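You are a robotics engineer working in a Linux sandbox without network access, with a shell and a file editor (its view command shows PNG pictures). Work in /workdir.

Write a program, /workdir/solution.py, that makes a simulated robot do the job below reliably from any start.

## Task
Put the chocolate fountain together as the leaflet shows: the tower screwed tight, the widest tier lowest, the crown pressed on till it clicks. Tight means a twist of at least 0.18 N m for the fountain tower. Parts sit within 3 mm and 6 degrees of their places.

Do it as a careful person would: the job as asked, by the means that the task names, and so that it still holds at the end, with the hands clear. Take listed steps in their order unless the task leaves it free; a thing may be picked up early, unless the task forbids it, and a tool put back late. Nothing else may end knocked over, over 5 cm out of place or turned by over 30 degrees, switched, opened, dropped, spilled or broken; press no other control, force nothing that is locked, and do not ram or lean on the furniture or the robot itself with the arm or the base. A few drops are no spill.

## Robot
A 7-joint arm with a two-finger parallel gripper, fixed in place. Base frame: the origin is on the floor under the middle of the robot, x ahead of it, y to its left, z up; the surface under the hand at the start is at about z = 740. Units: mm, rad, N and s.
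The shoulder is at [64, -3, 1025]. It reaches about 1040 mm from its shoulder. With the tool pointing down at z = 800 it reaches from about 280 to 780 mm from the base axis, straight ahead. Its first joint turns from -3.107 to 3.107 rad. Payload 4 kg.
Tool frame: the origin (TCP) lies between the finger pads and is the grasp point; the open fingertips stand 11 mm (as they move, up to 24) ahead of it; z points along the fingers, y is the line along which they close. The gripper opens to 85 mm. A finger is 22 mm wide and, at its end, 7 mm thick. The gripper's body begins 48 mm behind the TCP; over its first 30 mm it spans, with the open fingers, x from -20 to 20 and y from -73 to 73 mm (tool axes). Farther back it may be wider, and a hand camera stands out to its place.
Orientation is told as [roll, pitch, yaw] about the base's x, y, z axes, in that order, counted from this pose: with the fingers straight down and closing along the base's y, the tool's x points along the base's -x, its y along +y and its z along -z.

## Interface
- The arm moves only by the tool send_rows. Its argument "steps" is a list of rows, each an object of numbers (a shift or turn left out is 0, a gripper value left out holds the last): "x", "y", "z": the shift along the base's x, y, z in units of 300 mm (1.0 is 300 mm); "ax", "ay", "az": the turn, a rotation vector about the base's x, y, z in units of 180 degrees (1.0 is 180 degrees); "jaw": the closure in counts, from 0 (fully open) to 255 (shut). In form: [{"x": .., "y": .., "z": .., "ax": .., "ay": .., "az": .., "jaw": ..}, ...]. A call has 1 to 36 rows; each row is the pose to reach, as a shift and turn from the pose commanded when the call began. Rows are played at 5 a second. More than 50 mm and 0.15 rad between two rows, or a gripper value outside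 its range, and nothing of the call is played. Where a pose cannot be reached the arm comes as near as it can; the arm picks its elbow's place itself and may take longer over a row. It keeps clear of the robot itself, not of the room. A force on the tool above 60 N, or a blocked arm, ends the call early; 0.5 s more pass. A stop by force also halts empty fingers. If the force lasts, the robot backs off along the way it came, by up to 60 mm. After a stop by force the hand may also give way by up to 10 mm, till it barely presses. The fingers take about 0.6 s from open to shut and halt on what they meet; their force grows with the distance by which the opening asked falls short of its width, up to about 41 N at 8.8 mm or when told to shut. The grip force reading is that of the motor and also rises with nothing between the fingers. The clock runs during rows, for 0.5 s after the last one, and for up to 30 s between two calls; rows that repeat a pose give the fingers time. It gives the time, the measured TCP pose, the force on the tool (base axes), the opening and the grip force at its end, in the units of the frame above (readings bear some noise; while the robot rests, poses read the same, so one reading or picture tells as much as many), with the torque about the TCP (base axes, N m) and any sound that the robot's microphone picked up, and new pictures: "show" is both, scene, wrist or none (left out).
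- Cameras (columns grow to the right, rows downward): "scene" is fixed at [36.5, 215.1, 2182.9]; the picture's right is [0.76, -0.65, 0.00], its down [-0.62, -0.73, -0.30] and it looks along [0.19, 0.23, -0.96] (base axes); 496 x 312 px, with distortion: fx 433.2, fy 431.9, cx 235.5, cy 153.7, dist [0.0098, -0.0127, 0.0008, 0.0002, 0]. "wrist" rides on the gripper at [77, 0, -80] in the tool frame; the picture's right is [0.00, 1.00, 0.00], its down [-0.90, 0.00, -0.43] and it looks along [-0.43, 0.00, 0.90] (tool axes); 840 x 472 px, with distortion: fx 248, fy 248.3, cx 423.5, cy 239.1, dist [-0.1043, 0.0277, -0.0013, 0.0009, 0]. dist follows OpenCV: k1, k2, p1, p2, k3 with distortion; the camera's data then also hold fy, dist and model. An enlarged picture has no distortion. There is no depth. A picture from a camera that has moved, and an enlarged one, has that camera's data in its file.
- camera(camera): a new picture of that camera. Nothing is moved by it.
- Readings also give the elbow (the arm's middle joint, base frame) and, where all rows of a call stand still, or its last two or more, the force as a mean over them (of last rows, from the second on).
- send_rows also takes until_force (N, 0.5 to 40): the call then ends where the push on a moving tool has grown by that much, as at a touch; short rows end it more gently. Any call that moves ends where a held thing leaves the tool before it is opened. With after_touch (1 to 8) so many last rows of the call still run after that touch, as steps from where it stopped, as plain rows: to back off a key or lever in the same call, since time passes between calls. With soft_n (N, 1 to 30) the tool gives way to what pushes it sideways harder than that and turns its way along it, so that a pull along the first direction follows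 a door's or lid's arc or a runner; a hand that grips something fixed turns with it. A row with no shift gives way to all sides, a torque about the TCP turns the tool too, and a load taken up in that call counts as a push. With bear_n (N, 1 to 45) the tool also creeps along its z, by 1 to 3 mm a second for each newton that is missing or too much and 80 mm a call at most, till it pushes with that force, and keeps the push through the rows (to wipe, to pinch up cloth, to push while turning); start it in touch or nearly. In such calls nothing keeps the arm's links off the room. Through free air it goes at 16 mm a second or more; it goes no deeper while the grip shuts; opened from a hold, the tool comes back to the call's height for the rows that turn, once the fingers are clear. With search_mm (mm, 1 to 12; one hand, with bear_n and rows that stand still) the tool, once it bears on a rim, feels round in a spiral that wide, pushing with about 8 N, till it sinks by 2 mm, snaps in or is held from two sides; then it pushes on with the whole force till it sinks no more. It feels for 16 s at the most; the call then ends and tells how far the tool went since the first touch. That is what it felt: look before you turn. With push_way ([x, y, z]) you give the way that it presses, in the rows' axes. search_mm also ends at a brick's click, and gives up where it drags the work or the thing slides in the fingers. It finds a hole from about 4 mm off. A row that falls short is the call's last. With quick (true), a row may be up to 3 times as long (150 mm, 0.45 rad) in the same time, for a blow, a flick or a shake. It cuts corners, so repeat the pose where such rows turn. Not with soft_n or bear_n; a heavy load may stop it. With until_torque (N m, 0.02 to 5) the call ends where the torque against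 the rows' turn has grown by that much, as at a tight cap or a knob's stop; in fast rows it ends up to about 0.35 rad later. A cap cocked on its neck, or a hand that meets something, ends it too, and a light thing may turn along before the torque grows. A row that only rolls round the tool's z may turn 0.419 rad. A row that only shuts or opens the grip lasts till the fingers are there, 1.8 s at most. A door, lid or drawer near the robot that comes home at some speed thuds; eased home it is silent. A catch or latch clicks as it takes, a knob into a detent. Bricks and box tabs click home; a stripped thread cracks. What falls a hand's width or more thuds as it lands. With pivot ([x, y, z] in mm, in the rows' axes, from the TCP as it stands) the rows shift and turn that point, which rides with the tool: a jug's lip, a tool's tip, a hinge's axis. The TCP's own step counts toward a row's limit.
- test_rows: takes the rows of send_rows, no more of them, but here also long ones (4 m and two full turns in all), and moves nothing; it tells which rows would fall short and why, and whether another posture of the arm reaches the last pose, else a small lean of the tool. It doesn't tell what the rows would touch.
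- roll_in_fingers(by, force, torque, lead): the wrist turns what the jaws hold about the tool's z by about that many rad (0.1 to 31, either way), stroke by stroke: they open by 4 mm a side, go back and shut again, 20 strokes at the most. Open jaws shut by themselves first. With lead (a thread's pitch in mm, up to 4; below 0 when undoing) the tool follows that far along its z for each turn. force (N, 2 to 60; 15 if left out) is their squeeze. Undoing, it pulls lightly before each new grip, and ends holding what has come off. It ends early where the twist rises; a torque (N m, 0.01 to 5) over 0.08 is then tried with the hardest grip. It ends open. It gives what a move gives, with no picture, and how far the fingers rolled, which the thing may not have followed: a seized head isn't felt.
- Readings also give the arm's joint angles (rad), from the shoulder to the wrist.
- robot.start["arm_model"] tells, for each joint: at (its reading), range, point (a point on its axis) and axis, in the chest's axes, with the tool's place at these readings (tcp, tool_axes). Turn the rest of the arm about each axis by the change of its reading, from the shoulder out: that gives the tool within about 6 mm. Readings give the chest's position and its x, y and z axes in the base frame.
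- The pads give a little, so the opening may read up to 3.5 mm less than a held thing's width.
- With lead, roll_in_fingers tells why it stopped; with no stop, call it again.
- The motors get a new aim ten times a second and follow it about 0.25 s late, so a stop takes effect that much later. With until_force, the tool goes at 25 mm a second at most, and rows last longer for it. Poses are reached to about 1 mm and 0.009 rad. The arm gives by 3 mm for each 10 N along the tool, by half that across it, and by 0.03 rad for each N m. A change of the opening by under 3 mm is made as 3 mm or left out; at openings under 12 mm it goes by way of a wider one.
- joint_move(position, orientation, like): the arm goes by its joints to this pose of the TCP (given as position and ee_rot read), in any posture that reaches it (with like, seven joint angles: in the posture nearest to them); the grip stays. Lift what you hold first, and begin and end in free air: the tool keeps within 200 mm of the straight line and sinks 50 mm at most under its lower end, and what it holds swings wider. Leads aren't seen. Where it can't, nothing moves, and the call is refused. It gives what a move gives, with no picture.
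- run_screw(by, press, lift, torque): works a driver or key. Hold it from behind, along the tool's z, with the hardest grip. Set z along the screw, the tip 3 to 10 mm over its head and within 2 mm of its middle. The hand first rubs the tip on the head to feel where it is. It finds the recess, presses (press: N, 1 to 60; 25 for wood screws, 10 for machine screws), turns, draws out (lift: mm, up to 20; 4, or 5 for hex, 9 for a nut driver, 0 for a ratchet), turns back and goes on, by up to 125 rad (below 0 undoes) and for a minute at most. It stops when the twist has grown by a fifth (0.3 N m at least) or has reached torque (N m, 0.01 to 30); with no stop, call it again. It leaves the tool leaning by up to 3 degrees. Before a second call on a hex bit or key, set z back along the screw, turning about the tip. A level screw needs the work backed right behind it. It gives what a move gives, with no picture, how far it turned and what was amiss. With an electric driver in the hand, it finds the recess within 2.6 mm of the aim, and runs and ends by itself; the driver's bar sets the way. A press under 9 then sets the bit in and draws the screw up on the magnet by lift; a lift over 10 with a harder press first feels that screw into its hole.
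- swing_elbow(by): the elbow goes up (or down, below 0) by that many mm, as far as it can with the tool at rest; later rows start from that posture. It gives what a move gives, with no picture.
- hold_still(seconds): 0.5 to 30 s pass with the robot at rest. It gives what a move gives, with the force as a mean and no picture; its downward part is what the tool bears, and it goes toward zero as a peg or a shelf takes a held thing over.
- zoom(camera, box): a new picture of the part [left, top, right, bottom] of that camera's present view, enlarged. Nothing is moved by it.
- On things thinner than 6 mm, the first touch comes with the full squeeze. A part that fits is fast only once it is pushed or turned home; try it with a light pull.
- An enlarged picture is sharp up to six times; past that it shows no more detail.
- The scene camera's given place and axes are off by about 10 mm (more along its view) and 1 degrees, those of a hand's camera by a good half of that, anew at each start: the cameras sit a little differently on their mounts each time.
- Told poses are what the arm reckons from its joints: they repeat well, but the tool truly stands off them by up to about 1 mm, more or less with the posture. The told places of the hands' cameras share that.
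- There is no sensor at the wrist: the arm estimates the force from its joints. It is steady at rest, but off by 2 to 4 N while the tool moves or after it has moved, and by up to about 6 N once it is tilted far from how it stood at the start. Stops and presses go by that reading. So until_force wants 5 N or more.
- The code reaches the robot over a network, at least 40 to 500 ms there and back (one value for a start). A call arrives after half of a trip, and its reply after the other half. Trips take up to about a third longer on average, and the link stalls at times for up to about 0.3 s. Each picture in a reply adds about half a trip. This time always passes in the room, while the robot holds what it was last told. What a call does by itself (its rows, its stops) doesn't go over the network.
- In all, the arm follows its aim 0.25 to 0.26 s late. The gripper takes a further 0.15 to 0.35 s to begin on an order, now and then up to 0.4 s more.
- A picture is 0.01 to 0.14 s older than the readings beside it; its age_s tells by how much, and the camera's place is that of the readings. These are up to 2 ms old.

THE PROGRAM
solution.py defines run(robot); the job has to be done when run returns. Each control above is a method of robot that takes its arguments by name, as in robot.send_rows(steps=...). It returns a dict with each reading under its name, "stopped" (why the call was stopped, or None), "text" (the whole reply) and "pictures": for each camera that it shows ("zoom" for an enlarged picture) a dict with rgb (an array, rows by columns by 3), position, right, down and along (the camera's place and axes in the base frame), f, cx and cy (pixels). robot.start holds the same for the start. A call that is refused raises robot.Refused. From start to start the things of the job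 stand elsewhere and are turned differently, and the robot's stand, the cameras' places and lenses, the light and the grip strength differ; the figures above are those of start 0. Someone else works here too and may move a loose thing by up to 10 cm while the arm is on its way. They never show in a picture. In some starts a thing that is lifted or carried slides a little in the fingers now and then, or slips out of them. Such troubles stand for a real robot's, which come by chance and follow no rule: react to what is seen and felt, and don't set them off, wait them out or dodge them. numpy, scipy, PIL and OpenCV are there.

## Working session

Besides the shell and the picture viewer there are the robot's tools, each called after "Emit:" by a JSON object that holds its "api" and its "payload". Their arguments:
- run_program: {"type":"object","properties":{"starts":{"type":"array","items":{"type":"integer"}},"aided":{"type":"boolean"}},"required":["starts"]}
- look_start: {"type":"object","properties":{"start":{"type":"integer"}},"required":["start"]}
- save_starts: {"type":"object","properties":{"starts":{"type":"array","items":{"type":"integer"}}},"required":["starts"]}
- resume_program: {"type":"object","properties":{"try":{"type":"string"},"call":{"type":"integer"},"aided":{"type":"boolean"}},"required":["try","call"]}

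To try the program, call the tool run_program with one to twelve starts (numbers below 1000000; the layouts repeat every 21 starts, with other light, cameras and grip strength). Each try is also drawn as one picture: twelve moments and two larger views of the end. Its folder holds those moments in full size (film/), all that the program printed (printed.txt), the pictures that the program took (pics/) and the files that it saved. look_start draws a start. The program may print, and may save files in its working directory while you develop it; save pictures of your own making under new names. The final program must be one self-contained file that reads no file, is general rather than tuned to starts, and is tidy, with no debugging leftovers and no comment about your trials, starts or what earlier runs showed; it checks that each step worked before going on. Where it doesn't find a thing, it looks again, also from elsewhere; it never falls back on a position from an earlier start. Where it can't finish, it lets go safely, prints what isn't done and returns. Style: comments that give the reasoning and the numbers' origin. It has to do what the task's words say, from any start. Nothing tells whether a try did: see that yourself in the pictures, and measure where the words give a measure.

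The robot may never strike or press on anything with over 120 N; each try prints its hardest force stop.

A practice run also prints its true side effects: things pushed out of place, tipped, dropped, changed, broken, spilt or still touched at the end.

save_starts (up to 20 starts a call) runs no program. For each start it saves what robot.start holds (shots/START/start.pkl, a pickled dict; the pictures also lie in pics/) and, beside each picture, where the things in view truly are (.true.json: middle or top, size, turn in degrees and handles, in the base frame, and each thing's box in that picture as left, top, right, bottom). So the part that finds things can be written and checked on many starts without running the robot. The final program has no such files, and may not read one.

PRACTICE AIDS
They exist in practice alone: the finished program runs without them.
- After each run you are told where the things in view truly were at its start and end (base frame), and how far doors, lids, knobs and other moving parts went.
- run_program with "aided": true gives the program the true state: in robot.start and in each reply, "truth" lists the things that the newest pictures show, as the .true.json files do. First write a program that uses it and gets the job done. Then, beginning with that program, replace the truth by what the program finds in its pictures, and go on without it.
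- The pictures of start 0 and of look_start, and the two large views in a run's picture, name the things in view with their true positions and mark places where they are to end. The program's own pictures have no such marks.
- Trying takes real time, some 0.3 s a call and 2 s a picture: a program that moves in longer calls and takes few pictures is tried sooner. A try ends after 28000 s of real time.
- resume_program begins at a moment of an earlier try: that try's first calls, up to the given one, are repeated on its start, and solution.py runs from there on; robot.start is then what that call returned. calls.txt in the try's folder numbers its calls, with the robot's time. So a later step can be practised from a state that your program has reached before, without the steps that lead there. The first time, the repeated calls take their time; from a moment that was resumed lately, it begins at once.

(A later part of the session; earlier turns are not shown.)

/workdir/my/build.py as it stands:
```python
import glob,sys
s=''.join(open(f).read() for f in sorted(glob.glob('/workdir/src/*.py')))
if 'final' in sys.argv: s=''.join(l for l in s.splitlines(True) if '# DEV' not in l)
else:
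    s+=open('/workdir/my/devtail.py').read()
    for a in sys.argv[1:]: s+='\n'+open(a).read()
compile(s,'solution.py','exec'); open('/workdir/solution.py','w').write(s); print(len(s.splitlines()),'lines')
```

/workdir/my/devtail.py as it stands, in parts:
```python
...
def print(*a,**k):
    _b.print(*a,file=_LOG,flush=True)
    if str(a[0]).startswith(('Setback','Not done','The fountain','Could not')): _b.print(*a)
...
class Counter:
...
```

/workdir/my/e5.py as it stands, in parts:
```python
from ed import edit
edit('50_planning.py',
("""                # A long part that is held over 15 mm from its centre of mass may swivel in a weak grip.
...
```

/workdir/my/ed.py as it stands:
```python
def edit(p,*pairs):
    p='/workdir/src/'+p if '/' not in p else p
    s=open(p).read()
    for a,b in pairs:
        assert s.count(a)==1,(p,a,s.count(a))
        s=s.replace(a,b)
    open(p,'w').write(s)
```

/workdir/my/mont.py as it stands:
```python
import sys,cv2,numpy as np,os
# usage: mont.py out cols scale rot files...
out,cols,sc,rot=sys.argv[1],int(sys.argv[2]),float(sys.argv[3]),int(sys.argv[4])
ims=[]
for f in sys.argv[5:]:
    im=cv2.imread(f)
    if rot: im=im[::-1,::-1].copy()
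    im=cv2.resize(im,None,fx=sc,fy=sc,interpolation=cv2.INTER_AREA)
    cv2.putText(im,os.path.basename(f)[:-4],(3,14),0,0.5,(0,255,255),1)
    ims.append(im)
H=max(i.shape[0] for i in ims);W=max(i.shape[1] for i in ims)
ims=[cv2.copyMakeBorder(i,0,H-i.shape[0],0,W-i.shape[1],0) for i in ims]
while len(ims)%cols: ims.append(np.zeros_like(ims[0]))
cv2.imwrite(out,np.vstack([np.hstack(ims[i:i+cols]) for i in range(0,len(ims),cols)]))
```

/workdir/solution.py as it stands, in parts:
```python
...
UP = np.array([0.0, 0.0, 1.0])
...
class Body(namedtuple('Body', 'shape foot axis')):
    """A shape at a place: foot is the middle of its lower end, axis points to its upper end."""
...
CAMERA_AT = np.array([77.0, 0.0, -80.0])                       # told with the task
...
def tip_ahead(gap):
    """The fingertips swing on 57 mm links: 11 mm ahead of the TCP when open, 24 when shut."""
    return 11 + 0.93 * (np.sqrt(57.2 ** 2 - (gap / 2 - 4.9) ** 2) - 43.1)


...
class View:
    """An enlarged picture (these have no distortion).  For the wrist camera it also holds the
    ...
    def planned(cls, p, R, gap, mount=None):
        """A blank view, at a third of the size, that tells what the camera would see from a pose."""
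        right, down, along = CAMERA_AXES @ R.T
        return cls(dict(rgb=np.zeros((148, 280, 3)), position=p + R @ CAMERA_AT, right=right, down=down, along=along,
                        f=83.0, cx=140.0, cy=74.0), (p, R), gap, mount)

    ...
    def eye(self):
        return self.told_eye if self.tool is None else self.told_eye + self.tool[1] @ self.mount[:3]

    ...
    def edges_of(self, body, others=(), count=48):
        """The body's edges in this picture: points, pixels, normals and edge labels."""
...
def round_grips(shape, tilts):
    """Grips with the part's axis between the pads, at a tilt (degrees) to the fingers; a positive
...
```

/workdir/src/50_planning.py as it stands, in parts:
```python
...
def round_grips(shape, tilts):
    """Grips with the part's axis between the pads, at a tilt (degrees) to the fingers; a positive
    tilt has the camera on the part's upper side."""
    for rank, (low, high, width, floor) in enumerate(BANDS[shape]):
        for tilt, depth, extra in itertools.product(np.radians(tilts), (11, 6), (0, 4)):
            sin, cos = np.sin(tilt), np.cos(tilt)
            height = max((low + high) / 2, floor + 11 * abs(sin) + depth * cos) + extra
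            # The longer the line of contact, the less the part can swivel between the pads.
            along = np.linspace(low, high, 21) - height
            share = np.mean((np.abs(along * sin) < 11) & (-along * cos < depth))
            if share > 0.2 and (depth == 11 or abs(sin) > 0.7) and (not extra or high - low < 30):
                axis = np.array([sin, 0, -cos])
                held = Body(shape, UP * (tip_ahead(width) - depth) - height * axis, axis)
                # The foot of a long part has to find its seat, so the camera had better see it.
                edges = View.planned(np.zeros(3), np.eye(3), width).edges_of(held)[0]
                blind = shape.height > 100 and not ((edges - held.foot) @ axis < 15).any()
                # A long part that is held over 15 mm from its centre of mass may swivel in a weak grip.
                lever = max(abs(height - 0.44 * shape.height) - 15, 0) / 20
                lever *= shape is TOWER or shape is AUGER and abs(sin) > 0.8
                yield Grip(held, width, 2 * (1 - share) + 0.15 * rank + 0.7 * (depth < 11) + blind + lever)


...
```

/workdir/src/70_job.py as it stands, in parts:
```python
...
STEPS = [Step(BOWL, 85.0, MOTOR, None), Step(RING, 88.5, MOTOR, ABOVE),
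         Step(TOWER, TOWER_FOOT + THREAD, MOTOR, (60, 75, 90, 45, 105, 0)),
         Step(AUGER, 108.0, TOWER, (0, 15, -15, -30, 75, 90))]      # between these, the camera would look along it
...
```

View /workdir/my/ends/b2.png

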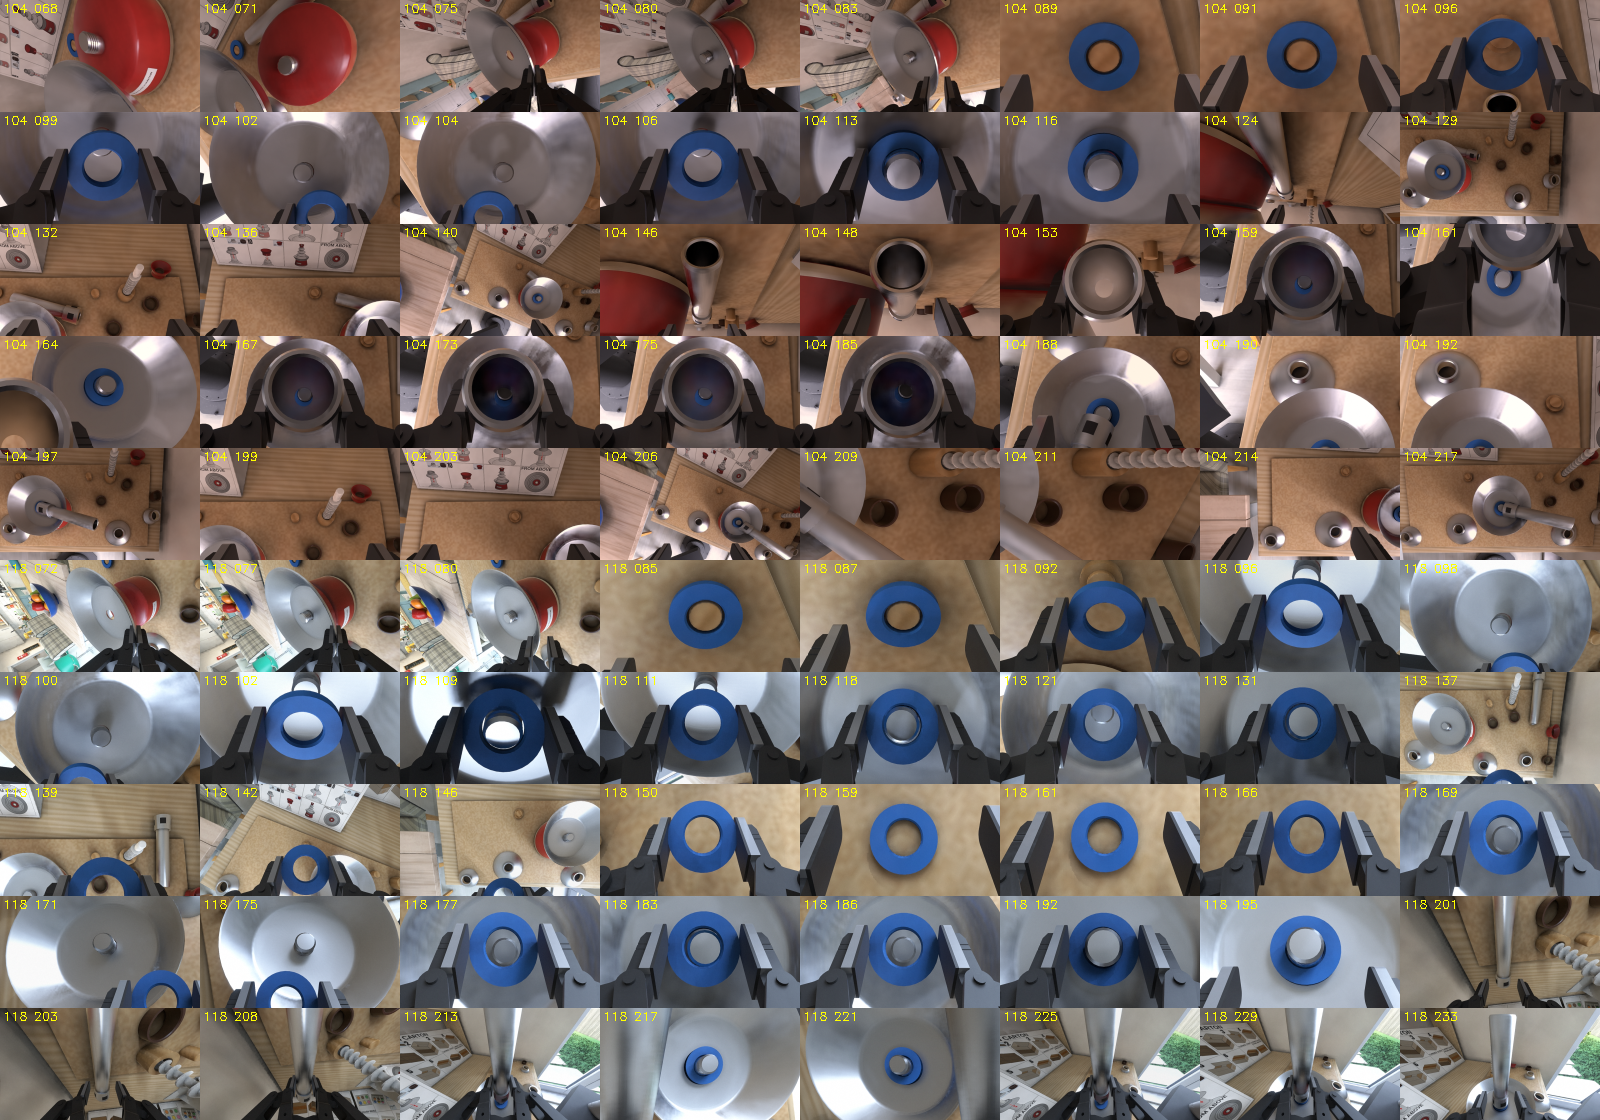

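```bash
cd /workdir/runs/049_start104/pics && python3 ../../../my/mont.py /workdir/my/m104.png 3 0.62 0 124_zoom.png 146_zoom.png 148_zoom.png 153_zoom.png 159_zoom.png 167_zoom.png 173_zoom.png 175_zoom.png 185_zoom.png; cd /workdir; cut -c1-60 runs/049_start104/calls.txt | sed -n 96,165p | tr '\n' ';'; cat my/devtail.py | head -120
```

```text
96 183.2 s send_rows;97 186.3 s joint_move;98 189.3 s joint_move;99 191.7 s joint_move;100 194.0 s joint_move;101 194.1 s zoom;102 198.3 s send_rows;103 199.6 s send_rows;104 201.9 s joint_move;105 204.1 s joint_move;106 204.2 s zoom;107 206.5 s joint_move;108 206.5 s zoom;109 209.2 s joint_move;110 211.7 s joint_move;111 214.2 s joint_move;112 214.3 s zoom;113 216.6 s joint_move;114 218.8 s joint_move;115 218.8 s zoom;116 235.7 s send_rows;117 238.2 s joint_move;118 240.4 s joint_move;119 242.6 s joint_move;120 242.7 s zoom;121 245.7 s send_rows;122 245.7 s zoom;123 249.7 s send_rows;124 251.7 s send_rows;125 254.9 s send_rows;126 255.0 s zoom;127 258.4 s joint_move;128 260.8 s joint_move;129 262.8 s joint_move;130 265.0 s joint_move;131 265.0 s zoom;132 267.6 s joint_move;133 267.6 s zoom;134 269.9 s joint_move;135 272.1 s joint_move;136 272.2 s zoom;137 275.0 s joint_move;138 276.2 s joint_move;139 276.3 s zoom;140 277.7 s send_rows;141 280.7 s send_rows;142 283.3 s send_rows;143 284.8 s send_rows;144 284.8 s zoom;145 287.8 s send_rows;146 287.8 s zoom;147 289.4 s send_rows;148 292.4 s send_rows;149 295.1 s send_rows;150 296.6 s send_rows;151 313.8 s send_rows;152 315.2 s send_rows;153 316.6 s send_rows;154 316.7 s zoom;155 319.9 s send_rows;156 321.3 s send_rows;157 321.3 s zoom;158 323.4 s joint_move;159 323.5 s zoom;160 324.9 s joint_move;161 325.0 s zoom;162 327.3 s send_rows;163 330.2 s joint_move;164 333.0 s joint_move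;165 333.0 s zoom;
# ---- development helpers
np.set_printoptions(precision=2,suppress=True,linewidth=170)
import time as _time
_T0=_time.time(); _N=[0]
import builtins as _b
_LOG=open('log.txt','a')
def print(*a,**k):
    _b.print(*a,file=_LOG,flush=True)
    if str(a[0]).startswith(('Setback','Not done','The fountain','Could not')): _b.print(*a)
def log(*a): print(*[np.round(x,2) if isinstance(x,(float,np.floating,np.ndarray)) else x for x in a])
def show(b): return '%s foot %s tilt %.1f az %.0f'%(b.shape.name,b.foot.round(1),np.degrees(angle(b.axis,UP)),np.degrees(np.arctan2(b.axis[1],b.axis[0])))
def dbg(name,views,bodies,others=()):
    import pickle,os
    os.makedirs('dbg',exist_ok=True)
    _N[0]+=1
    for k,view in enumerate(views):
        im=view.rgb.copy()
        for b in bodies:
            _,uv,_,_=view.edges_of(b,[o for o in list(bodies)+list(others) if o is not b],96)
            for q in uv: cv2.circle(im,tuple(np.round(q*16).astype(int)),12,(0,255,0),-1,cv2.LINE_AA,4)
        cv2.imwrite('dbg/%03d_%s%d.jpg'%(_N[0],name,k),im[...,::-1])
    pk=lambda b:None if b is None else (b.shape.name,b.foot,b.axis)
    pickle.dump(dict(views=[dict(pic=dict(rgb=cv2.imencode('.png',v.rgb)[1],position=v.told_eye,right=v.told_axes[0],down=v.told_axes[1],along=v.told_axes[2],f=v.f,cx=v.centre[0],cy=v.centre[1]),tool=v.tool,gap=v.gap,mount=v.mount.copy(),held=pk(v.held)) for v in views],bodies=[pk(b) for b in bodies],others=[pk(b) for b in others]),open('dbg/%03d_%s.pkl'%(_N[0],name),'wb'))
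    print('    [dbg %03d %s]'%(_N[0],name))
def truth(job,shape):
    if 'truth' not in job.arm.robot.start: return
    T=job.arm.robot.camera(camera='wrist').get('truth',[])
    for t in T:
        if shape is None or shape.name in t['name'] and (shape.name!='wide tier' or t['name']=='wide tier') or 'motor' in t['name']: print('  TRUTH',t['name'],t['centre'],t['foot_top_z'],'tilt',t['tilt'],'yaw',t['yaw'])
def sound(arm): return [l for l in arm.reply['text'].splitlines() if any(w in l for w in ('sound','heard','click','thud'))]
import pickle as _pk
class Counter:
    def __init__(s,robot,n=0): s._r=robot; s.n=n; s.start=robot.start; s.Refused=robot.Refused
    def __getattr__(s,k):
        f=getattr(s._r,k)
        def g(**kw):
            s.n+=1; return f(**kw)
        return g
def _names():
    d={k:v for k,v in globals().items() if isinstance(v,(type,Shape)) and k not in('tier','Rotation')}
    d.update({'T%d'%i:t for i,t in enumerate(TIERS)}); return d
def checkpoint(job,name):
    ids={id(v):k for k,v in _names().items()}
    class P(_pk.Pickler):
        def persistent_id(s,o): return 'ROBOT' if isinstance(o,Counter) or o is job.mishaps else ids.get(id(o))
    n=job.arm.robot.n
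    with open('state_%03d.pkl'%n,'wb') as f: P(f).dump(job)
    print('== checkpoint',n,name,'t=%.0f'%job.arm.reply.get('clock',0),'real %.0f'%(_time.time()-_T0))
def restore(robot,path):
    N=_names(); N['ROBOT']=Counter(robot,int(path[-7:-4]))
    class U(_pk.Unpickler):
        def persistent_load(s,k): return N[k]
    job=U(open(path,'rb')).load()
    if not hasattr(job,'sure'): job.sure=job._sure; job.planner.bumps=[]; job.steps=STEPS[-len(job.steps):]
    job.mishaps=Trouble,robot.Refused,ValueError,LookupError,ArithmeticError,cv2.error
    if not hasattr(job.arm,'slipped'): job.arm.slipped=False
    if not hasattr(job.planner,'lost'): job.planner.lost=[]
    return job
_run=run
def run(robot): _run(Counter(robot))
```

View /workdir/my/m104.png

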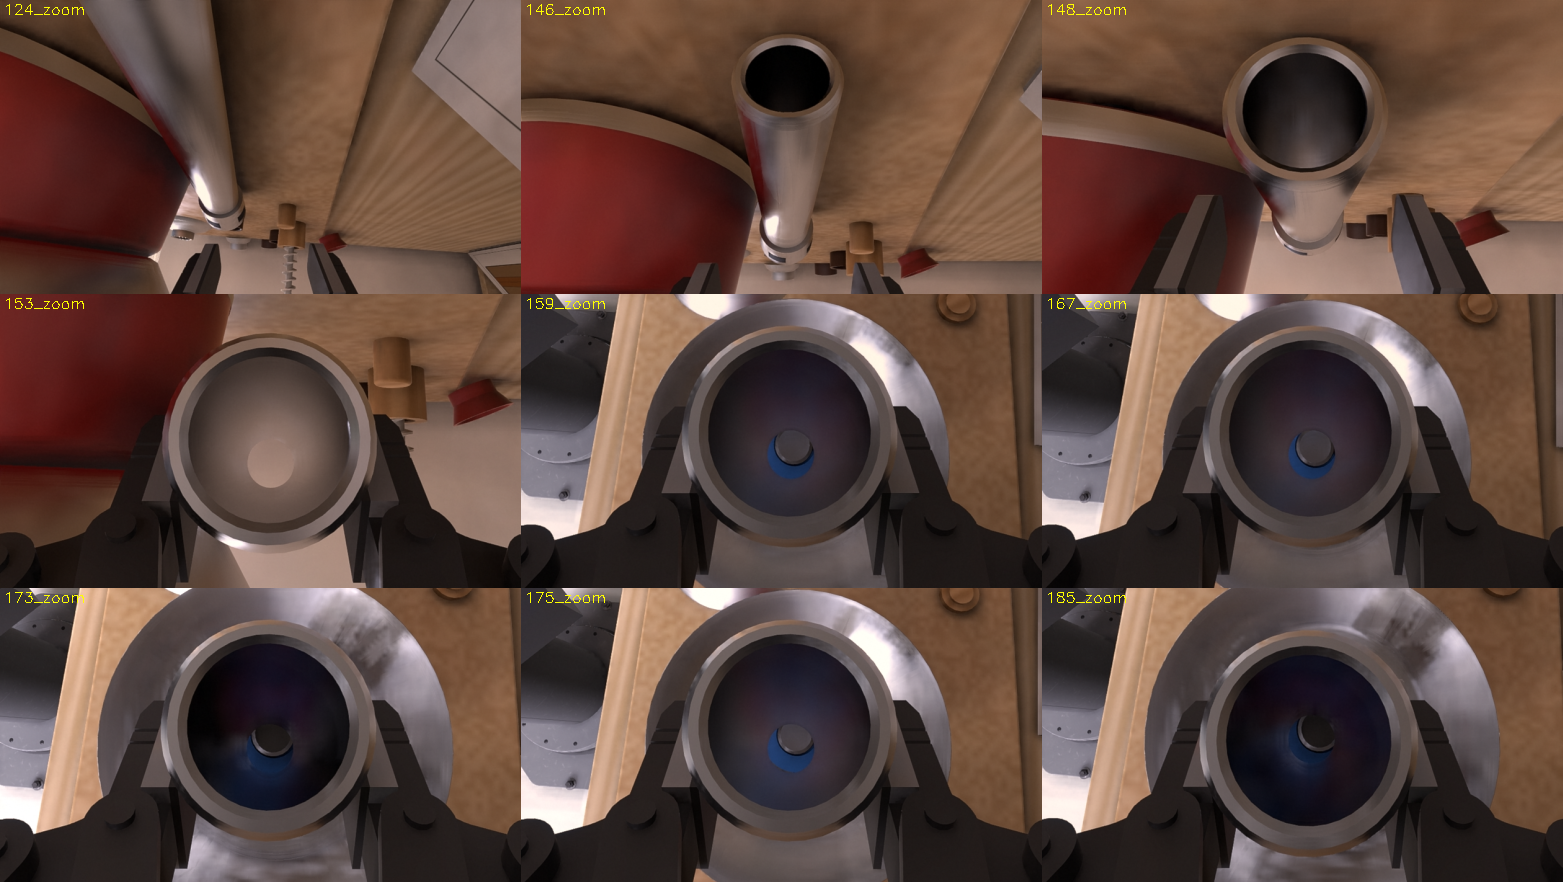

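```bash
cd /workdir && cp -r src my/src_v9 && cp solution.py my/solution_22of22.py && python3 - <<'E'
import numpy as np, solution as S
from collections import Counter
for g in sorted(S.round_grips(S.TOWER,(60,75,90,45,105,0)),key=lambda g:g.cost):
    h=g.held
    v=S.View.planned(np.zeros(3),np.eye(3),g.width)
    pts,uv,n,lab=v.edges_of(h)
    foot=((pts-h.foot)@h.axis<15)
    tilt=np.degrees(np.arctan2(h.axis[0],-h.axis[2]))
    d=v.eye-h.foot; ez=d@h.axis; er=np.linalg.norm(d-ez*h.axis)
    hgt=(np.array([0,0,S.tip_ahead(g.width)-11])-h.foot)@h.axis
    print('cost %.2f tilt %4.0f h %4.0f eye r %3.0f z %3.0f'%(g.cost,tilt,hgt,er,ez),'foot',dict(Counter(lab[foot].tolist())),'all',dict(Counter(lab.tolist())))
E
grep -h "grip\b.*tower\|tower.*grip" runs/038_*/log.txt runs/042_*/log.txt | head -40; grep -n "DEV" src/70_job.py | head -60
```

```text
cost 0.48 tilt    0 h  100 eye r  77 z 192 foot {0: 11, 100: 4} all {0: 11, 1: 15, 2: 11, 100: 12, 102: 14}
cost 0.58 tilt   45 h  100 eye r  11 z 219 foot {6: 24} all {4: 24, 5: 24, 6: 24}
cost 0.63 tilt    0 h   75 eye r  77 z 167 foot {0: 11, 100: 4} all {0: 11, 1: 13, 2: 11, 100: 12, 102: 6}
cost 0.72 tilt   45 h   75 eye r  11 z 194 foot {6: 24} all {6: 24}
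cost 0.77 tilt   60 h  100 eye r  41 z 213 foot {0: 9, 100: 4} all {0: 9, 1: 13, 2: 9, 4: 24, 5: 24, 100: 12, 102: 46}
cost 0.91 tilt   60 h   75 eye r  41 z 188 foot {0: 9, 100: 4} all {0: 9, 1: 9, 2: 9, 100: 12, 102: 42}
cost 0.96 tilt   75 h  100 eye r  69 z 198 foot {0: 11, 100: 4} all {0: 11, 1: 15, 2: 11, 4: 24, 5: 24, 100: 12, 102: 38}
cost 0.96 tilt   90 h  100 eye r  92 z 177 foot {100: 4} all {1: 15, 2: 11, 4: 11, 100: 12, 102: 38}
cost 1.10 tilt   75 h   75 eye r  69 z 173 foot {0: 11, 100: 4} all {0: 11, 1: 9, 2: 11, 100: 10, 102: 30}
cost 1.10 tilt   90 h   75 eye r  92 z 152 foot {0: 6, 100: 4} all {0: 6, 1: 9, 2: 11, 100: 10, 102: 34}
cost 1.56 tilt   60 h  103 eye r  45 z 215 foot {0: 9, 100: 4} all {0: 9, 1: 13, 2: 9, 4: 24, 5: 24, 100: 12, 102: 46}
cost 1.56 tilt   45 h  104 eye r  14 z 223 foot {6: 21} all {4: 24, 5: 24, 6: 21}
cost 1.57 tilt    0 h   60 eye r  77 z 152 foot {0: 11, 100: 4} all {0: 11, 1: 9, 2: 11, 100: 10, 102: 2}
cost 1.66 tilt   75 h  101 eye r  74 z 199 foot {0: 11, 100: 4} all {0: 11, 1: 15, 2: 11, 4: 24, 5: 24, 100: 12, 102: 38}
cost 1.66 tilt   90 h  100 eye r  97 z 177 foot {0: 2, 100: 4} all {0: 2, 1: 15, 2: 11, 4: 11, 100: 12, 102: 38}
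cost 1.67 tilt   45 h   60 eye r  11 z 179 foot {6: 24} all {6: 24}
cost 1.71 tilt   60 h   78 eye r  45 z 190 foot {0: 9, 100: 4} all {0: 9, 1: 9, 2: 9, 100: 10, 102: 42}
cost 1.71 tilt   45 h   79 eye r  14 z 198 foot {6: 15} all {6: 15}
cost 1.80 tilt   75 h   76 eye r  74 z 174 foot {0: 11, 100: 4} all {0: 11, 1: 9, 2: 11, 100: 10, 102: 32}
cost 1.80 tilt   90 h   75 eye r  97 z 152 foot {0: 8, 100: 4} all {0: 8, 1: 9, 2: 11, 100: 10, 102: 34}
cost 1.80 tilt  105 h   74 eye r 114 z 124 foot {100: 4} all {1: 9, 2: 11, 100: 10, 102: 38}
cost 1.86 tilt   60 h   60 eye r  41 z 173 foot {0: 9, 100: 4} all {0: 9, 1: 7, 2: 9, 100: 6, 102: 38}
cost 1.96 tilt  105 h  100 eye r 109 z 151 foot {} all {1: 8, 2: 4, 4: 9, 100: 2, 102: 36}
cost 2.03 tilt    0 h  125 eye r  77 z 217 foot {0: 11, 100: 4} all {0: 11, 1: 15, 2: 11, 100: 12, 102: 24}
cost 2.05 tilt   75 h   60 eye r  69 z 158 foot {0: 11, 100: 4} all {0: 11, 1: 7, 2: 11, 100: 4, 102: 28}
cost 2.05 tilt   90 h   60 eye r  92 z 137 foot {0: 11, 100: 4} all {0: 11, 1: 7, 2: 11, 100: 4, 102: 28}
cost 2.05 tilt  105 h   60 eye r 109 z 111 foot {100: 4} all {1: 7, 2: 11, 100: 4, 102: 30}
cost 2.10 tilt  105 h   75 eye r 109 z 126 foot {} all {1: 9, 2: 11, 100: 6, 102: 36}
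cost 2.13 tilt   45 h  125 eye r  11 z 244 foot {6: 24} all {4: 24, 5: 24, 6: 24}
cost 2.32 tilt   60 h  125 eye r  41 z 238 foot {0: 9, 100: 4} all {0: 9, 1: 13, 2: 9, 4: 24, 5: 24, 100: 12, 102: 46}
cost 2.51 tilt   75 h  125 eye r  69 z 223 foot {0: 11, 100: 4} all {0: 11, 1: 15, 2: 11, 4: 24, 5: 24, 100: 12, 102: 38}
cost 2.65 tilt   60 h   62 eye r  45 z 175 foot {0: 9, 100: 4} all {0: 9, 1: 7, 2: 9, 100: 4, 102: 38}
cost 2.66 tilt  105 h   99 eye r 114 z 149 foot {} all {1: 10, 2: 11, 4: 9, 100: 4, 102: 36}
cost 2.75 tilt   75 h   61 eye r  74 z 159 foot {0: 11, 100: 4} all {0: 11, 1: 7, 2: 11, 100: 4, 102: 28}
cost 2.75 tilt   90 h   60 eye r  97 z 137 foot {0: 11, 100: 4} all {0: 11, 1: 7, 2: 11, 100: 4, 102: 30}
cost 2.75 tilt  105 h   59 eye r 114 z 109 foot {0: 6, 100: 2} all {0: 6, 1: 7, 2: 11, 100: 2, 102: 30}
cost 3.11 tilt   60 h  128 eye r  45 z 240 foot {0: 11, 100: 4} all {0: 11, 1: 13, 2: 9, 4: 24, 5: 24, 100: 12, 102: 46}
cost 3.11 tilt   45 h  129 eye r  14 z 248 foot {6: 21} all {4: 24, 5: 24, 6: 21}
cost 3.21 tilt   75 h  126 eye r  74 z 224 foot {0: 11, 100: 4} all {0: 11, 1: 15, 2: 11, 4: 24, 5: 24, 100: 12, 102: 38}
cost 3.43 tilt    0 h  150 eye r  77 z 242 foot {0: 11, 100: 4} all {0: 11, 1: 15, 2: 11, 4: 22, 5: 24, 100: 12, 102: 30}
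cost 3.51 tilt   90 h  125 eye r  92 z 202 foot {} all {1: 8, 2: 4, 4: 24, 5: 24, 100: 6, 102: 38}
cost 3.51 tilt  105 h  125 eye r 109 z 176 foot {} all {4: 11, 102: 32}
cost 3.51 tilt   45 h   22 eye r  10 z 140 foot {6: 11} all {6: 11}
cost 3.53 tilt   45 h  150 eye r  11 z 269 foot {6: 24} all {4: 24, 5: 24, 6: 24}
cost 3.65 tilt   45 h   64 eye r  14 z 183 foot {} all {}
cost 3.70 tilt    0 h   22 eye r  77 z 112 foot {0: 11} all {0: 11, 1: 13, 2: 11, 100: 2, 102: 12}
cost 3.72 tilt   60 h  150 eye r  41 z 263 foot {0: 11, 100: 4} all {0: 11, 1: 13, 2: 9, 4: 24, 5: 24, 100: 12, 102: 46}
cost 3.89 tilt   60 h   21 eye r  40 z 134 foot {0: 9, 100: 4} all {0: 9, 1: 13, 2: 9, 100: 12, 102: 26}
cost 3.91 tilt   75 h  150 eye r  69 z 248 foot {0: 6, 100: 4} all {0: 6, 1: 15, 2: 11, 4: 24, 5: 24, 100: 12, 102: 38}
cost 4.08 tilt   75 h   22 eye r  68 z 119 foot {0: 11, 100: 2} all {0: 11, 1: 15, 2: 11, 100: 6, 102: 24}
cost 4.08 tilt   90 h   22 eye r  91 z  98 foot {0: 11} all {0: 11, 1: 15, 2: 11, 100: 2, 102: 24}
cost 4.08 tilt  105 h   22 eye r 108 z  72 foot {0: 11} all {0: 11, 1: 15, 2: 11, 100: 2, 102: 28}
cost 4.21 tilt   90 h  125 eye r  97 z 202 foot {} all {1: 10, 2: 10, 4: 24, 5: 24, 100: 8, 102: 36}
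cost 4.21 tilt  105 h  124 eye r 114 z 174 foot {} all {1: 2, 4: 11, 102: 34}
cost 4.51 tilt   60 h  152 eye r  45 z 265 foot {0: 11, 100: 4} all {0: 11, 1: 13, 2: 9, 4: 24, 5: 24, 100: 12, 102: 46}
cost 4.51 tilt   45 h  154 eye r  14 z 273 foot {6: 21} all {4: 24, 5: 24, 6: 21}
cost 4.59 tilt   60 h   24 eye r  44 z 136 foot {0: 9, 100: 4} all {0: 9, 1: 13, 2: 9, 100: 12, 102: 26}
cost 4.59 tilt   45 h   25 eye r  13 z 144 foot {6: 5} all {6: 5}
cost 4.61 tilt   75 h  151 eye r  74 z 249 foot {0: 11, 100: 4} all {0: 11, 1: 15, 2: 11, 4: 24, 5: 24, 100: 12, 102: 38}
cost 4.73 tilt    0 h  170 eye r  77 z 262 foot {0: 11, 100: 4} all {0: 11, 1: 15, 2: 11, 4: 24, 5: 24, 100: 12, 102: 36}
cost 4.78 tilt   75 h   23 eye r  72 z 121 foot {0: 11, 100: 2} all {0: 11, 1: 15, 2: 11, 100: 6, 102: 24}
cost 4.78 tilt   90 h   22 eye r  96 z  98 foot {0: 11} all {0: 11, 1: 15, 2: 11, 100: 2, 102: 26}
cost 4.78 tilt  105 h   20 eye r 112 z  71 foot {0: 11} all {0: 11, 1: 15, 2: 11, 100: 2, 102: 28}
cost 4.83 tilt   45 h  170 eye r  11 z 289 foot {6: 24} all {4: 24, 5: 24, 6: 24}
cost 4.91 tilt   90 h  150 eye r  92 z 227 foot {} all {1: 2, 4: 24, 5: 24, 102: 34}
cost 4.91 tilt  105 h  150 eye r 109 z 201 foot {} all {4: 24, 5: 24, 102: 24}
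cost 5.02 tilt   60 h  170 eye r  41 z 283 foot {0: 11, 100: 4} all {0: 11, 1: 13, 2: 9, 4: 24, 5: 24, 100: 12, 102: 46}
cost 5.21 tilt   75 h  170 eye r  69 z 268 foot {0: 4, 100: 4} all {0: 4, 1: 15, 2: 11, 4: 24, 5: 24, 100: 12, 102: 38}
cost 5.61 tilt   90 h  150 eye r  97 z 227 foot {} all {1: 4, 4: 24, 5: 24, 100: 2, 102: 36}
cost 5.61 tilt  105 h  149 eye r 114 z 199 foot {} all {4: 24, 5: 24, 102: 26}
cost 5.81 tilt   60 h  172 eye r  45 z 285 foot {0: 11, 100: 4} all {0: 11, 1: 13, 2: 9, 4: 24, 5: 24, 100: 12, 102: 46}
cost 5.81 tilt   45 h  174 eye r  14 z 293 foot {0: 3, 6: 21} all {0: 3, 4: 24, 5: 24, 6: 21}
cost 5.91 tilt   75 h  171 eye r  74 z 269 foot {0: 6, 100: 4} all {0: 6, 1: 15, 2: 11, 4: 24, 5: 24, 100: 12, 102: 38}
cost 6.21 tilt   90 h  170 eye r  92 z 247 foot {} all {4: 24, 5: 24, 102: 28}
cost 6.21 tilt  105 h  170 eye r 109 z 221 foot {} all {4: 24, 5: 24, 102: 18}
cost 6.91 tilt   90 h  170 eye r  97 z 247 foot {} all {4: 24, 5: 24, 102: 30}
cost 6.91 tilt  105 h  169 eye r 114 z 219 foot {} all {4: 24, 5: 24, 102: 20}
grip tower True 2.94 tilt 75.0 [-72.44   0.    36.32] open 52
grip tower False 6.64 tilt 90.0 [-21.5    0.    10.68] open 62
grip tower True 2.88 tilt 90.0 [-100.      0.     16.91] open 52
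grip tower True 3.5 tilt 75.0 [-72.44   0.    31.32] open 52
grip tower True 4.23 tilt 75.0 [-72.44   0.    36.32] open 52
grip tower True 2.52 tilt 75.0 [-72.44   0.    31.32] open 52
grip tower True 4.39 tilt 75.0 [-72.44   0.    31.32] open 52
grip tower True 2.31 tilt 75.0 [-96.59   0.    37.79] open 52
grip tower True 3.05 tilt 75.0 [-96.59   0.    42.79] open 52
grip tower True 10.9 tilt 105.0 [-144.89    0.    -21.91] open 52
grip tower True 1.9 tilt 60.0 [-86.6    0.    61.91] open 52
grip tower True 3.18 tilt 75.0 [-72.44   0.    36.32] open 52
grip tower True 2.59 tilt 75.0 [-96.59   0.    37.79] open 52
grip tower True 2.28 tilt 75.0 [-96.59   0.    37.79] open 52
grip tower True 4.41 tilt 75.0 [-72.44   0.    31.32] open 52
grip tower True 2.38 tilt 75.0 [-96.59   0.    37.79] open 52
grip tower True 2.5 tilt 75.0 [-96.59   0.    37.79] open 52
grip tower True 10.28 tilt 105.0 [-120.74    0.    -15.44] open 43
grip tower True 2.16 tilt 60.0 [-86.6    0.    61.91] open 52
grip tower True 3.13 tilt 75.0 [-72.44   0.    36.32] open 52
grip tower True 2.61 tilt 75.0 [-96.59   0.    37.79] open 52
grip tower True 2.44 tilt 60.0 [-86.6    0.    61.91] open 52
grip tower True 2.9 tilt 75.0 [-72.44   0.    36.32] open 52
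grip tower True 2.21 tilt 75.0 [-96.59   0.    37.79] open 52
grip tower True 2.33 tilt 90.0 [-100.      0.     11.91] open 52
grip tower True 3.4 tilt 75.0 [-72.44   0.    36.32] open 52
106:        log('grip', shape.name, bool(seats), cost, 'tilt', np.degrees(np.arctan2(choice[0].held.axis[0], -choice[0].held.axis[2])), choice[0].held.foot, 'open', choice[1])  # DEV
127:            log('  seen', show(seen.body), 'moved', seen.body.middle - body.middle, seen.match, seen.marks, seen.shown)  # DEV
128:            dbg('take', views[-1:], [seen.body], others)  # DEV
146:        log('  gap', arm.gap, arm.reply['grip_force'], arm.reply['wrist_force'])  # DEV
159:            if stopped: log('  touch', arm.reply['stopped'][:40], arm.p - p, arm.reply['wrist_force'], arm.reply['torque'])  # DEV
170:        log('  lifted', self.arm.p - self.way_out[0] + STAND_OFF * way_in(self.arm.R))  # DEV
230:            log('  wider', seen.match, wider.match)  # DEV
237:        log('  held', held.foot - self.grip.held.foot, np.degrees(np.cross(self.grip.held.axis, held.axis)), 'y', held.middle[1], held.axis[1], seen.match, seen.marks)  # DEV
238:        dbg('held', [view], [seen.body], self.planner.built)  # DEV
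272:        log('  down', (self.arm.reply['stopped'] or 'NO TOUCH')[:30], self.arm.p - p)  # DEV
278:        log('  search', arm.reply['stopped'], arm.p - p)  # DEV
310:        log('  guide', seen.body.top - guide.top, seen.match, seen.marks)  # DEV
311:        dbg('guide', views, [seen.body], rest)  # DEV
333:            truth(self, step.shape)  # DEV
342:            log('  part off', off, 'tilt', np.degrees(angle(arm.R @ self.grip.held.axis, UP)))  # DEV
348:            truth(self, step.shape)  # DEV
359:            log('  press', arm.reply['wrist_force'], arm.heard)  # DEV
368:            log('  rolled', arm.reply['fingers rolled'], arm.reply['stopped'], arm.p)  # DEV
382:            log('  unrolled', arm.reply['fingers rolled'], arm.reply['stopped'], arm.p, arm.gap)  # DEV
399:        log('  on stack', seen.body.foot - seat.foot, np.degrees(angle(seen.body.axis, UP)), seen.match, seen.marks, seen.shown)  # DEV
400:        dbg('check', views, [seen.body], planner.built)  # DEV
401:        truth(self, step.shape)  # DEV
492:                    checkpoint(self, step.shape.name)  # DEV
497:                    checkpoint(self, step.shape.name)  # DEV
501:                if not isinstance(trouble, Trouble): import traceback; print('Could not', traceback.format_exc())  # DEV
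502:                truth(self, None)  # DEV
524:        checkpoint(self, 'end')  # DEV
```

```bash
cd /workdir/my && python3 - <<'E'
from ed import edit
import inspect; print(inspect.getsource(edit))
edit('50_planning.py',
("""                held = Body(shape, UP * (tip_ahead(width) - depth) - height * axis, axis)
                # The foot of a long part has to find its seat, so the camera had better see it.
""","""                held = Body(shape, UP * (tip_ahead(width) - depth) - height * axis, axis)
                if shape.height > 100 and np.linalg.norm(np.cross(CAMERA_AT - held.foot, axis)) < shape.radius + 5:
                    continue        # seen end on, a long part doesn't show how it leans
                # The foot of a long part has to find its seat, so the camera had better see it.
"""))
edit('70_job.py',("(60, 75, 90, 45, 105, 0)","(60, 75, 90, 105, 0)"))
E
cd /workdir && cat my/stop_after.py; python3 my/build.py && python3 - <<'E'
import numpy as np, importlib.util
src=open('solution.py').read().split('# ---- development helpers')[0]
g={}; exec(src,g)
for sh in ('TOWER','AUGER'):
    print(sh,sorted({(round(np.degrees(np.arctan2(x.held.axis[0],-x.held.axis[2]))),round(np.linalg.norm(np.cross(g['CAMERA_AT']-x.held.foot,x.held.axis)))) for x in g['round_grips'](g[sh],g['ANY_TILT'])}))
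E
```

```text
def edit(p,*pairs):
    p='/workdir/src/'+p if '/' not in p else p
    s=open(p).read()
    for a,b in pairs:
        assert s.count(a)==1,(p,a,s.count(a))
        s=s.replace(a,b)
    open(p,'w').write(s)


_conf=Job.confirm
def _c(self,step):
    r=_conf(self,step)
    if r and step.shape is AUGER: self.steps=[]
    return r
Job.confirm=_c
2140 lines
TOWER [(-45, 119), (-45, 122), (-45, 123), (-30, 112), (-30, 113), (-15, 98), (0, 77), (15, 51), (60, 40), (60, 41), (60, 44), (60, 45), (75, 68), (75, 69), (75, 72), (75, 74), (90, 91), (90, 92), (90, 96), (90, 97)]
AUGER [(-45, 120), (-45, 124), (-30, 113), (-15, 98), (0, 77), (15, 50), (30, 20), (60, 42), (60, 46), (75, 70), (75, 75), (90, 93), (90, 98)]
```

```bash
cd /workdir && python3 my/build.py my/stop_after.py && python3 - <<'E'
import glob,cv2,numpy as np,os,json
out=[]
for s,a,b in [(122,26,38)]:
    fs=sorted(glob.glob(f'runs/049_start{s}/pics/*_zoom.png'))[a:b]
    ims=[]
    for f in fs:
        im=cv2.resize(cv2.imread(f),(360,202),interpolation=cv2.INTER_AREA)
        cv2.putText(im,f'{s} '+os.path.basename(f)[:3],(3,12),0,0.4,(0,255,255),1)
        ims.append(im)
    out+= [np.hstack(ims[i:i+4]) for i in range(0,12,4)]
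cv2.imwrite('my/ends/b3.png',np.vstack(out))
E
```

```text
2148 lines
```

View /workdir/my/ends/b3.png

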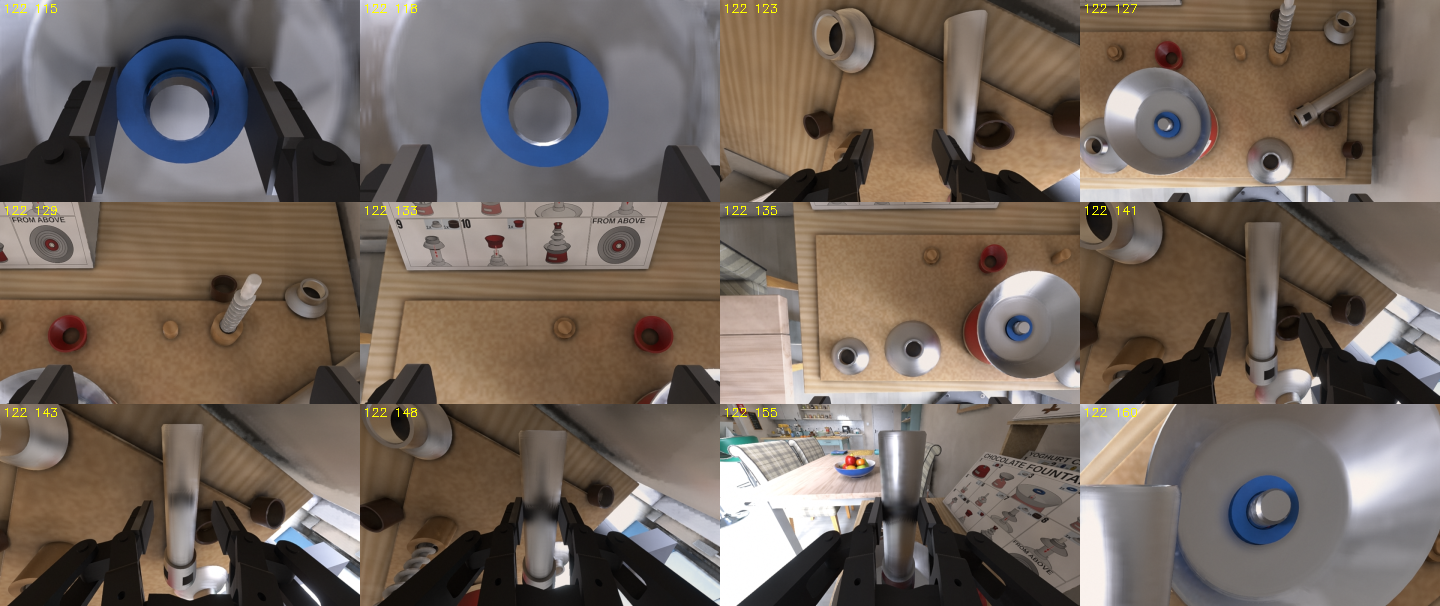

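Emit:
{"api": "run_program", "payload": {"starts": [20,104,41,62], "aided": true}}

```text
start 20: the program ran to its end; ended at 456 s after 204 calls; force stops 0; side effects: none; picture: runs/050_start20/film.png
truly, at the start (base frame, mm): fountain motor middle [414.0, 310.0, 806.0], turned -45.0 degrees; fountain bowl middle [269.0, 575.0, 773.0], turned -45.0 degrees; sealing ring middle [418.0, 504.0, 763.0], turned -45.0 degrees; spiral auger middle [676.0, 239.0, 853.0], turned -45.0 degrees; widest tier middle [240.0, 383.0, 770.0], turned -45.0 degrees; spacer sleeve middle [755.0, 54.0, 757.0], turned -43.0 degrees; wide tier middle [540.0, 53.0, 769.0], turned -156.0 degrees; spacer sleeve middle [583.0, 197.0, 763.0], turned 48.0 degrees; narrow tier middle [59.0, 518.0, 768.0], turned 8.0 degrees; spacer sleeve middle [702.0, 170.0, 763.0], turned -99.0 degrees; narrowest tier middle [691.0, 3.0, 764.0], turned 14.0 degrees; fountain tower middle [526.0, 387.0, 772.0], turned 123.0 degrees; fountain crown middle [800.0, 215.0, 761.0], turned 24.0 degrees
truly, at the end (base frame, mm): fountain motor middle [414.0, 310.0, 806.0], turned -46.0 degrees; fountain bowl middle [415.0, 310.0, 858.0], turned -74.0 degrees; sealing ring middle [414.0, 309.0, 844.0], turned -69.0 degrees; spiral auger middle [413.0, 310.0, 961.0], turned -24.0 degrees; widest tier middle [240.0, 383.0, 770.0], turned -45.0 degrees; spacer sleeve middle [755.0, 54.0, 757.0], turned -43.0 degrees; wide tier middle [540.0, 53.0, 769.0], turned -156.0 degrees; spacer sleeve middle [583.0, 197.0, 763.0], turned 48.0 degrees; narrow tier middle [59.0, 518.0, 768.0], turned 8.0 degrees; spacer sleeve middle [702.0, 170.0, 763.0], turned -99.0 degrees; narrowest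 tier middle [691.0, 2.0, 764.0], turned 14.0 degrees; fountain tower middle [414.0, 310.0, 943.0], turned 174.0 degrees; fountain crown middle [801.0, 215.0, 761.0], turned 25.0 degrees; fountain board middle [429.0, 324.0, 766.0], turned -45.0 degrees
Setback: the tower is no longer where it was.
The fountain is together.

start 104: the program ran to its end; ended at 467 s after 212 calls; force stops 0; side effects: none; picture: runs/050_start104/film.png
truly, at the start (base frame, mm): fountain motor middle [414.0, 310.0, 806.0], turned -45.0 degrees; fountain bowl middle [269.0, 575.0, 773.0], turned -45.0 degrees; sealing ring middle [418.0, 504.0, 763.0], turned -45.0 degrees; spiral auger middle [676.0, 239.0, 853.0], turned -45.0 degrees; widest tier middle [240.0, 383.0, 770.0], turned -45.0 degrees; spacer sleeve middle [755.0, 54.0, 757.0], turned -43.0 degrees; wide tier middle [540.0, 53.0, 769.0], turned -156.0 degrees; spacer sleeve middle [583.0, 197.0, 763.0], turned 48.0 degrees; narrow tier middle [59.0, 518.0, 768.0], turned 8.0 degrees; spacer sleeve middle [702.0, 171.0, 763.0], turned -99.0 degrees; narrowest tier middle [691.0, 3.0, 764.0], turned 14.0 degrees; fountain tower middle [526.0, 387.0, 772.0], turned 123.0 degrees; fountain crown middle [800.0, 215.0, 761.0], turned 24.0 degrees; fountain board middle [428.0, 324.0, 766.0], turned -45.0 degrees
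truly, at the end (base frame, mm): fountain motor middle [414.0, 310.0, 806.0], turned -46.0 degrees; fountain bowl middle [415.0, 309.0, 858.0], turned -74.0 degrees; sealing ring middle [414.0, 310.0, 844.0], turned -63.0 degrees; spiral auger middle [414.0, 309.0, 961.0], turned -24.0 degrees; widest tier middle [240.0, 383.0, 770.0], turned -45.0 degrees; spacer sleeve middle [755.0, 54.0, 757.0], turned -43.0 degrees; wide tier middle [540.0, 53.0, 769.0], turned -156.0 degrees; spacer sleeve middle [583.0, 197.0, 763.0], turned 48.0 degrees; narrow tier middle [59.0, 518.0, 768.0], turned 8.0 degrees; spacer sleeve middle [702.0, 171.0, 763.0], turned -99.0 degrees; narrowest tier middle [691.0, 3.0, 764.0], turned 14.0 degrees; fountain tower middle [414.0, 310.0, 943.0], turned 174.0 degrees; fountain crown middle [801.0, 216.0, 761.0], turned 25.0 degrees; fountain board middle [428.0, 324.0, 766.0], turned -45.0 degrees
Setback: the tower is no longer where it was.
The fountain is together.

start 41: the program ran to its end; ended at 465 s after 203 calls; force stops 0; side effects: none; picture: runs/050_start41/film.png
truly, at the start (base frame, mm): fountain motor middle [414.0, 310.0, 806.0], turned -45.0 degrees; fountain bowl middle [269.0, 575.0, 773.0], turned -45.0 degrees; sealing ring middle [418.0, 504.0, 763.0], turned -45.0 degrees; spiral auger middle [676.0, 239.0, 853.0], turned -45.0 degrees; widest tier middle [240.0, 383.0, 770.0], turned -45.0 degrees; spacer sleeve middle [755.0, 54.0, 757.0], turned -43.0 degrees; wide tier middle [540.0, 53.0, 769.0], turned -156.0 degrees; spacer sleeve middle [583.0, 197.0, 763.0], turned 48.0 degrees; narrow tier middle [59.0, 518.0, 768.0], turned 8.0 degrees; spacer sleeve middle [702.0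, 171.0, 763.0], turned -99.0 degrees; narrowest tier middle [691.0, 3.0, 764.0], turned 14.0 degrees; fountain tower middle [526.0, 387.0, 772.0], turned 123.0 degrees; fountain crown middle [800.0, 215.0, 761.0], turned 24.0 degrees
truly, at the end (base frame, mm): fountain motor middle [414.0, 310.0, 806.0], turned -46.0 degrees; fountain bowl middle [415.0, 309.0, 858.0], turned -78.0 degrees; sealing ring middle [414.0, 309.0, 844.0], turned -72.0 degrees; spiral auger middle [414.0, 308.0, 961.0], turned -8.0 degrees; widest tier middle [240.0, 383.0, 770.0], turned -45.0 degrees; spacer sleeve middle [755.0, 54.0, 757.0], turned -43.0 degrees; wide tier middle [540.0, 53.0, 769.0], turned -156.0 degrees; spacer sleeve middle [583.0, 197.0, 763.0], turned 48.0 degrees; narrow tier middle [59.0, 518.0, 768.0], turned 8.0 degrees; spacer sleeve middle [702.0, 171.0, 763.0], turned -99.0 degrees; narrowest tier middle [691.0, 3.0, 764.0], turned 14.0 degrees; fountain tower middle [414.0, 310.0, 943.0], turned -138.0 degrees; fountain crown middle [801.0, 216.0, 761.0], turned 25.0 degrees; fountain board middle [428.0, 324.0, 766.0], turned -45.0 degrees
Setback: the tower is no longer where it was.
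The fountain is together.

start 62: the program ran to its end; ended at 463 s after 208 calls; force stops 0; side effects: none; picture: runs/050_start62/film.png
truly, at the start (base frame, mm): fountain motor middle [414.0, 310.0, 806.0], turned -45.0 degrees; fountain bowl middle [269.0, 575.0, 773.0], turned -45.0 degrees; sealing ring middle [418.0, 504.0, 763.0], turned -45.0 degrees; spiral auger middle [676.0, 239.0, 853.0], turned -45.0 degrees; widest tier middle [240.0, 383.0, 770.0], turned -45.0 degrees; spacer sleeve middle [755.0, 54.0, 757.0], turned -43.0 degrees; wide tier middle [540.0, 53.0, 769.0], turned -156.0 degrees; spacer sleeve middle [583.0, 197.0, 763.0], turned 48.0 degrees; narrow tier middle [59.0, 518.0, 768.0], turned 8.0 degrees; spacer sleeve middle [702.0, 171.0, 763.0], turned -99.0 degrees; narrowest tier middle [691.0, 3.0, 764.0], turned 14.0 degrees; fountain tower middle [526.0, 387.0, 772.0], turned 123.0 degrees; fountain crown middle [800.0, 215.0, 761.0], turned 24.0 degrees; fountain board middle [428.0, 324.0, 766.0], turned -45.0 degrees
truly, at the end (base frame, mm): fountain motor middle [413.0, 309.0, 806.0], turned -48.0 degrees; fountain bowl middle [413.0, 309.0, 858.0], turned -77.0 degrees; sealing ring middle [413.0, 309.0, 844.0], turned -76.0 degrees; spiral auger middle [413.0, 308.0, 961.0], turned -22.0 degrees; widest tier middle [240.0, 383.0, 770.0], turned -45.0 degrees; spacer sleeve middle [755.0, 54.0, 757.0], turned -43.0 degrees; wide tier middle [540.0, 53.0, 769.0], turned -156.0 degrees; spacer sleeve middle [583.0, 197.0, 763.0], turned 48.0 degrees; narrow tier middle [59.0, 518.0, 768.0], turned 8.0 degrees; spacer sleeve middle [702.0, 171.0, 763.0], turned -99.0 degrees; narrowest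 tier middle [691.0, 3.0, 764.0], turned 14.0 degrees; fountain tower middle [413.0, 309.0, 943.0], turned -155.0 degrees; fountain crown middle [801.0, 216.0, 761.0], turned 25.0 degrees; fountain board middle [428.0, 324.0, 766.0], turned -45.0 degrees
Setback: the tower is no longer where it was.
The fountain is together.
```

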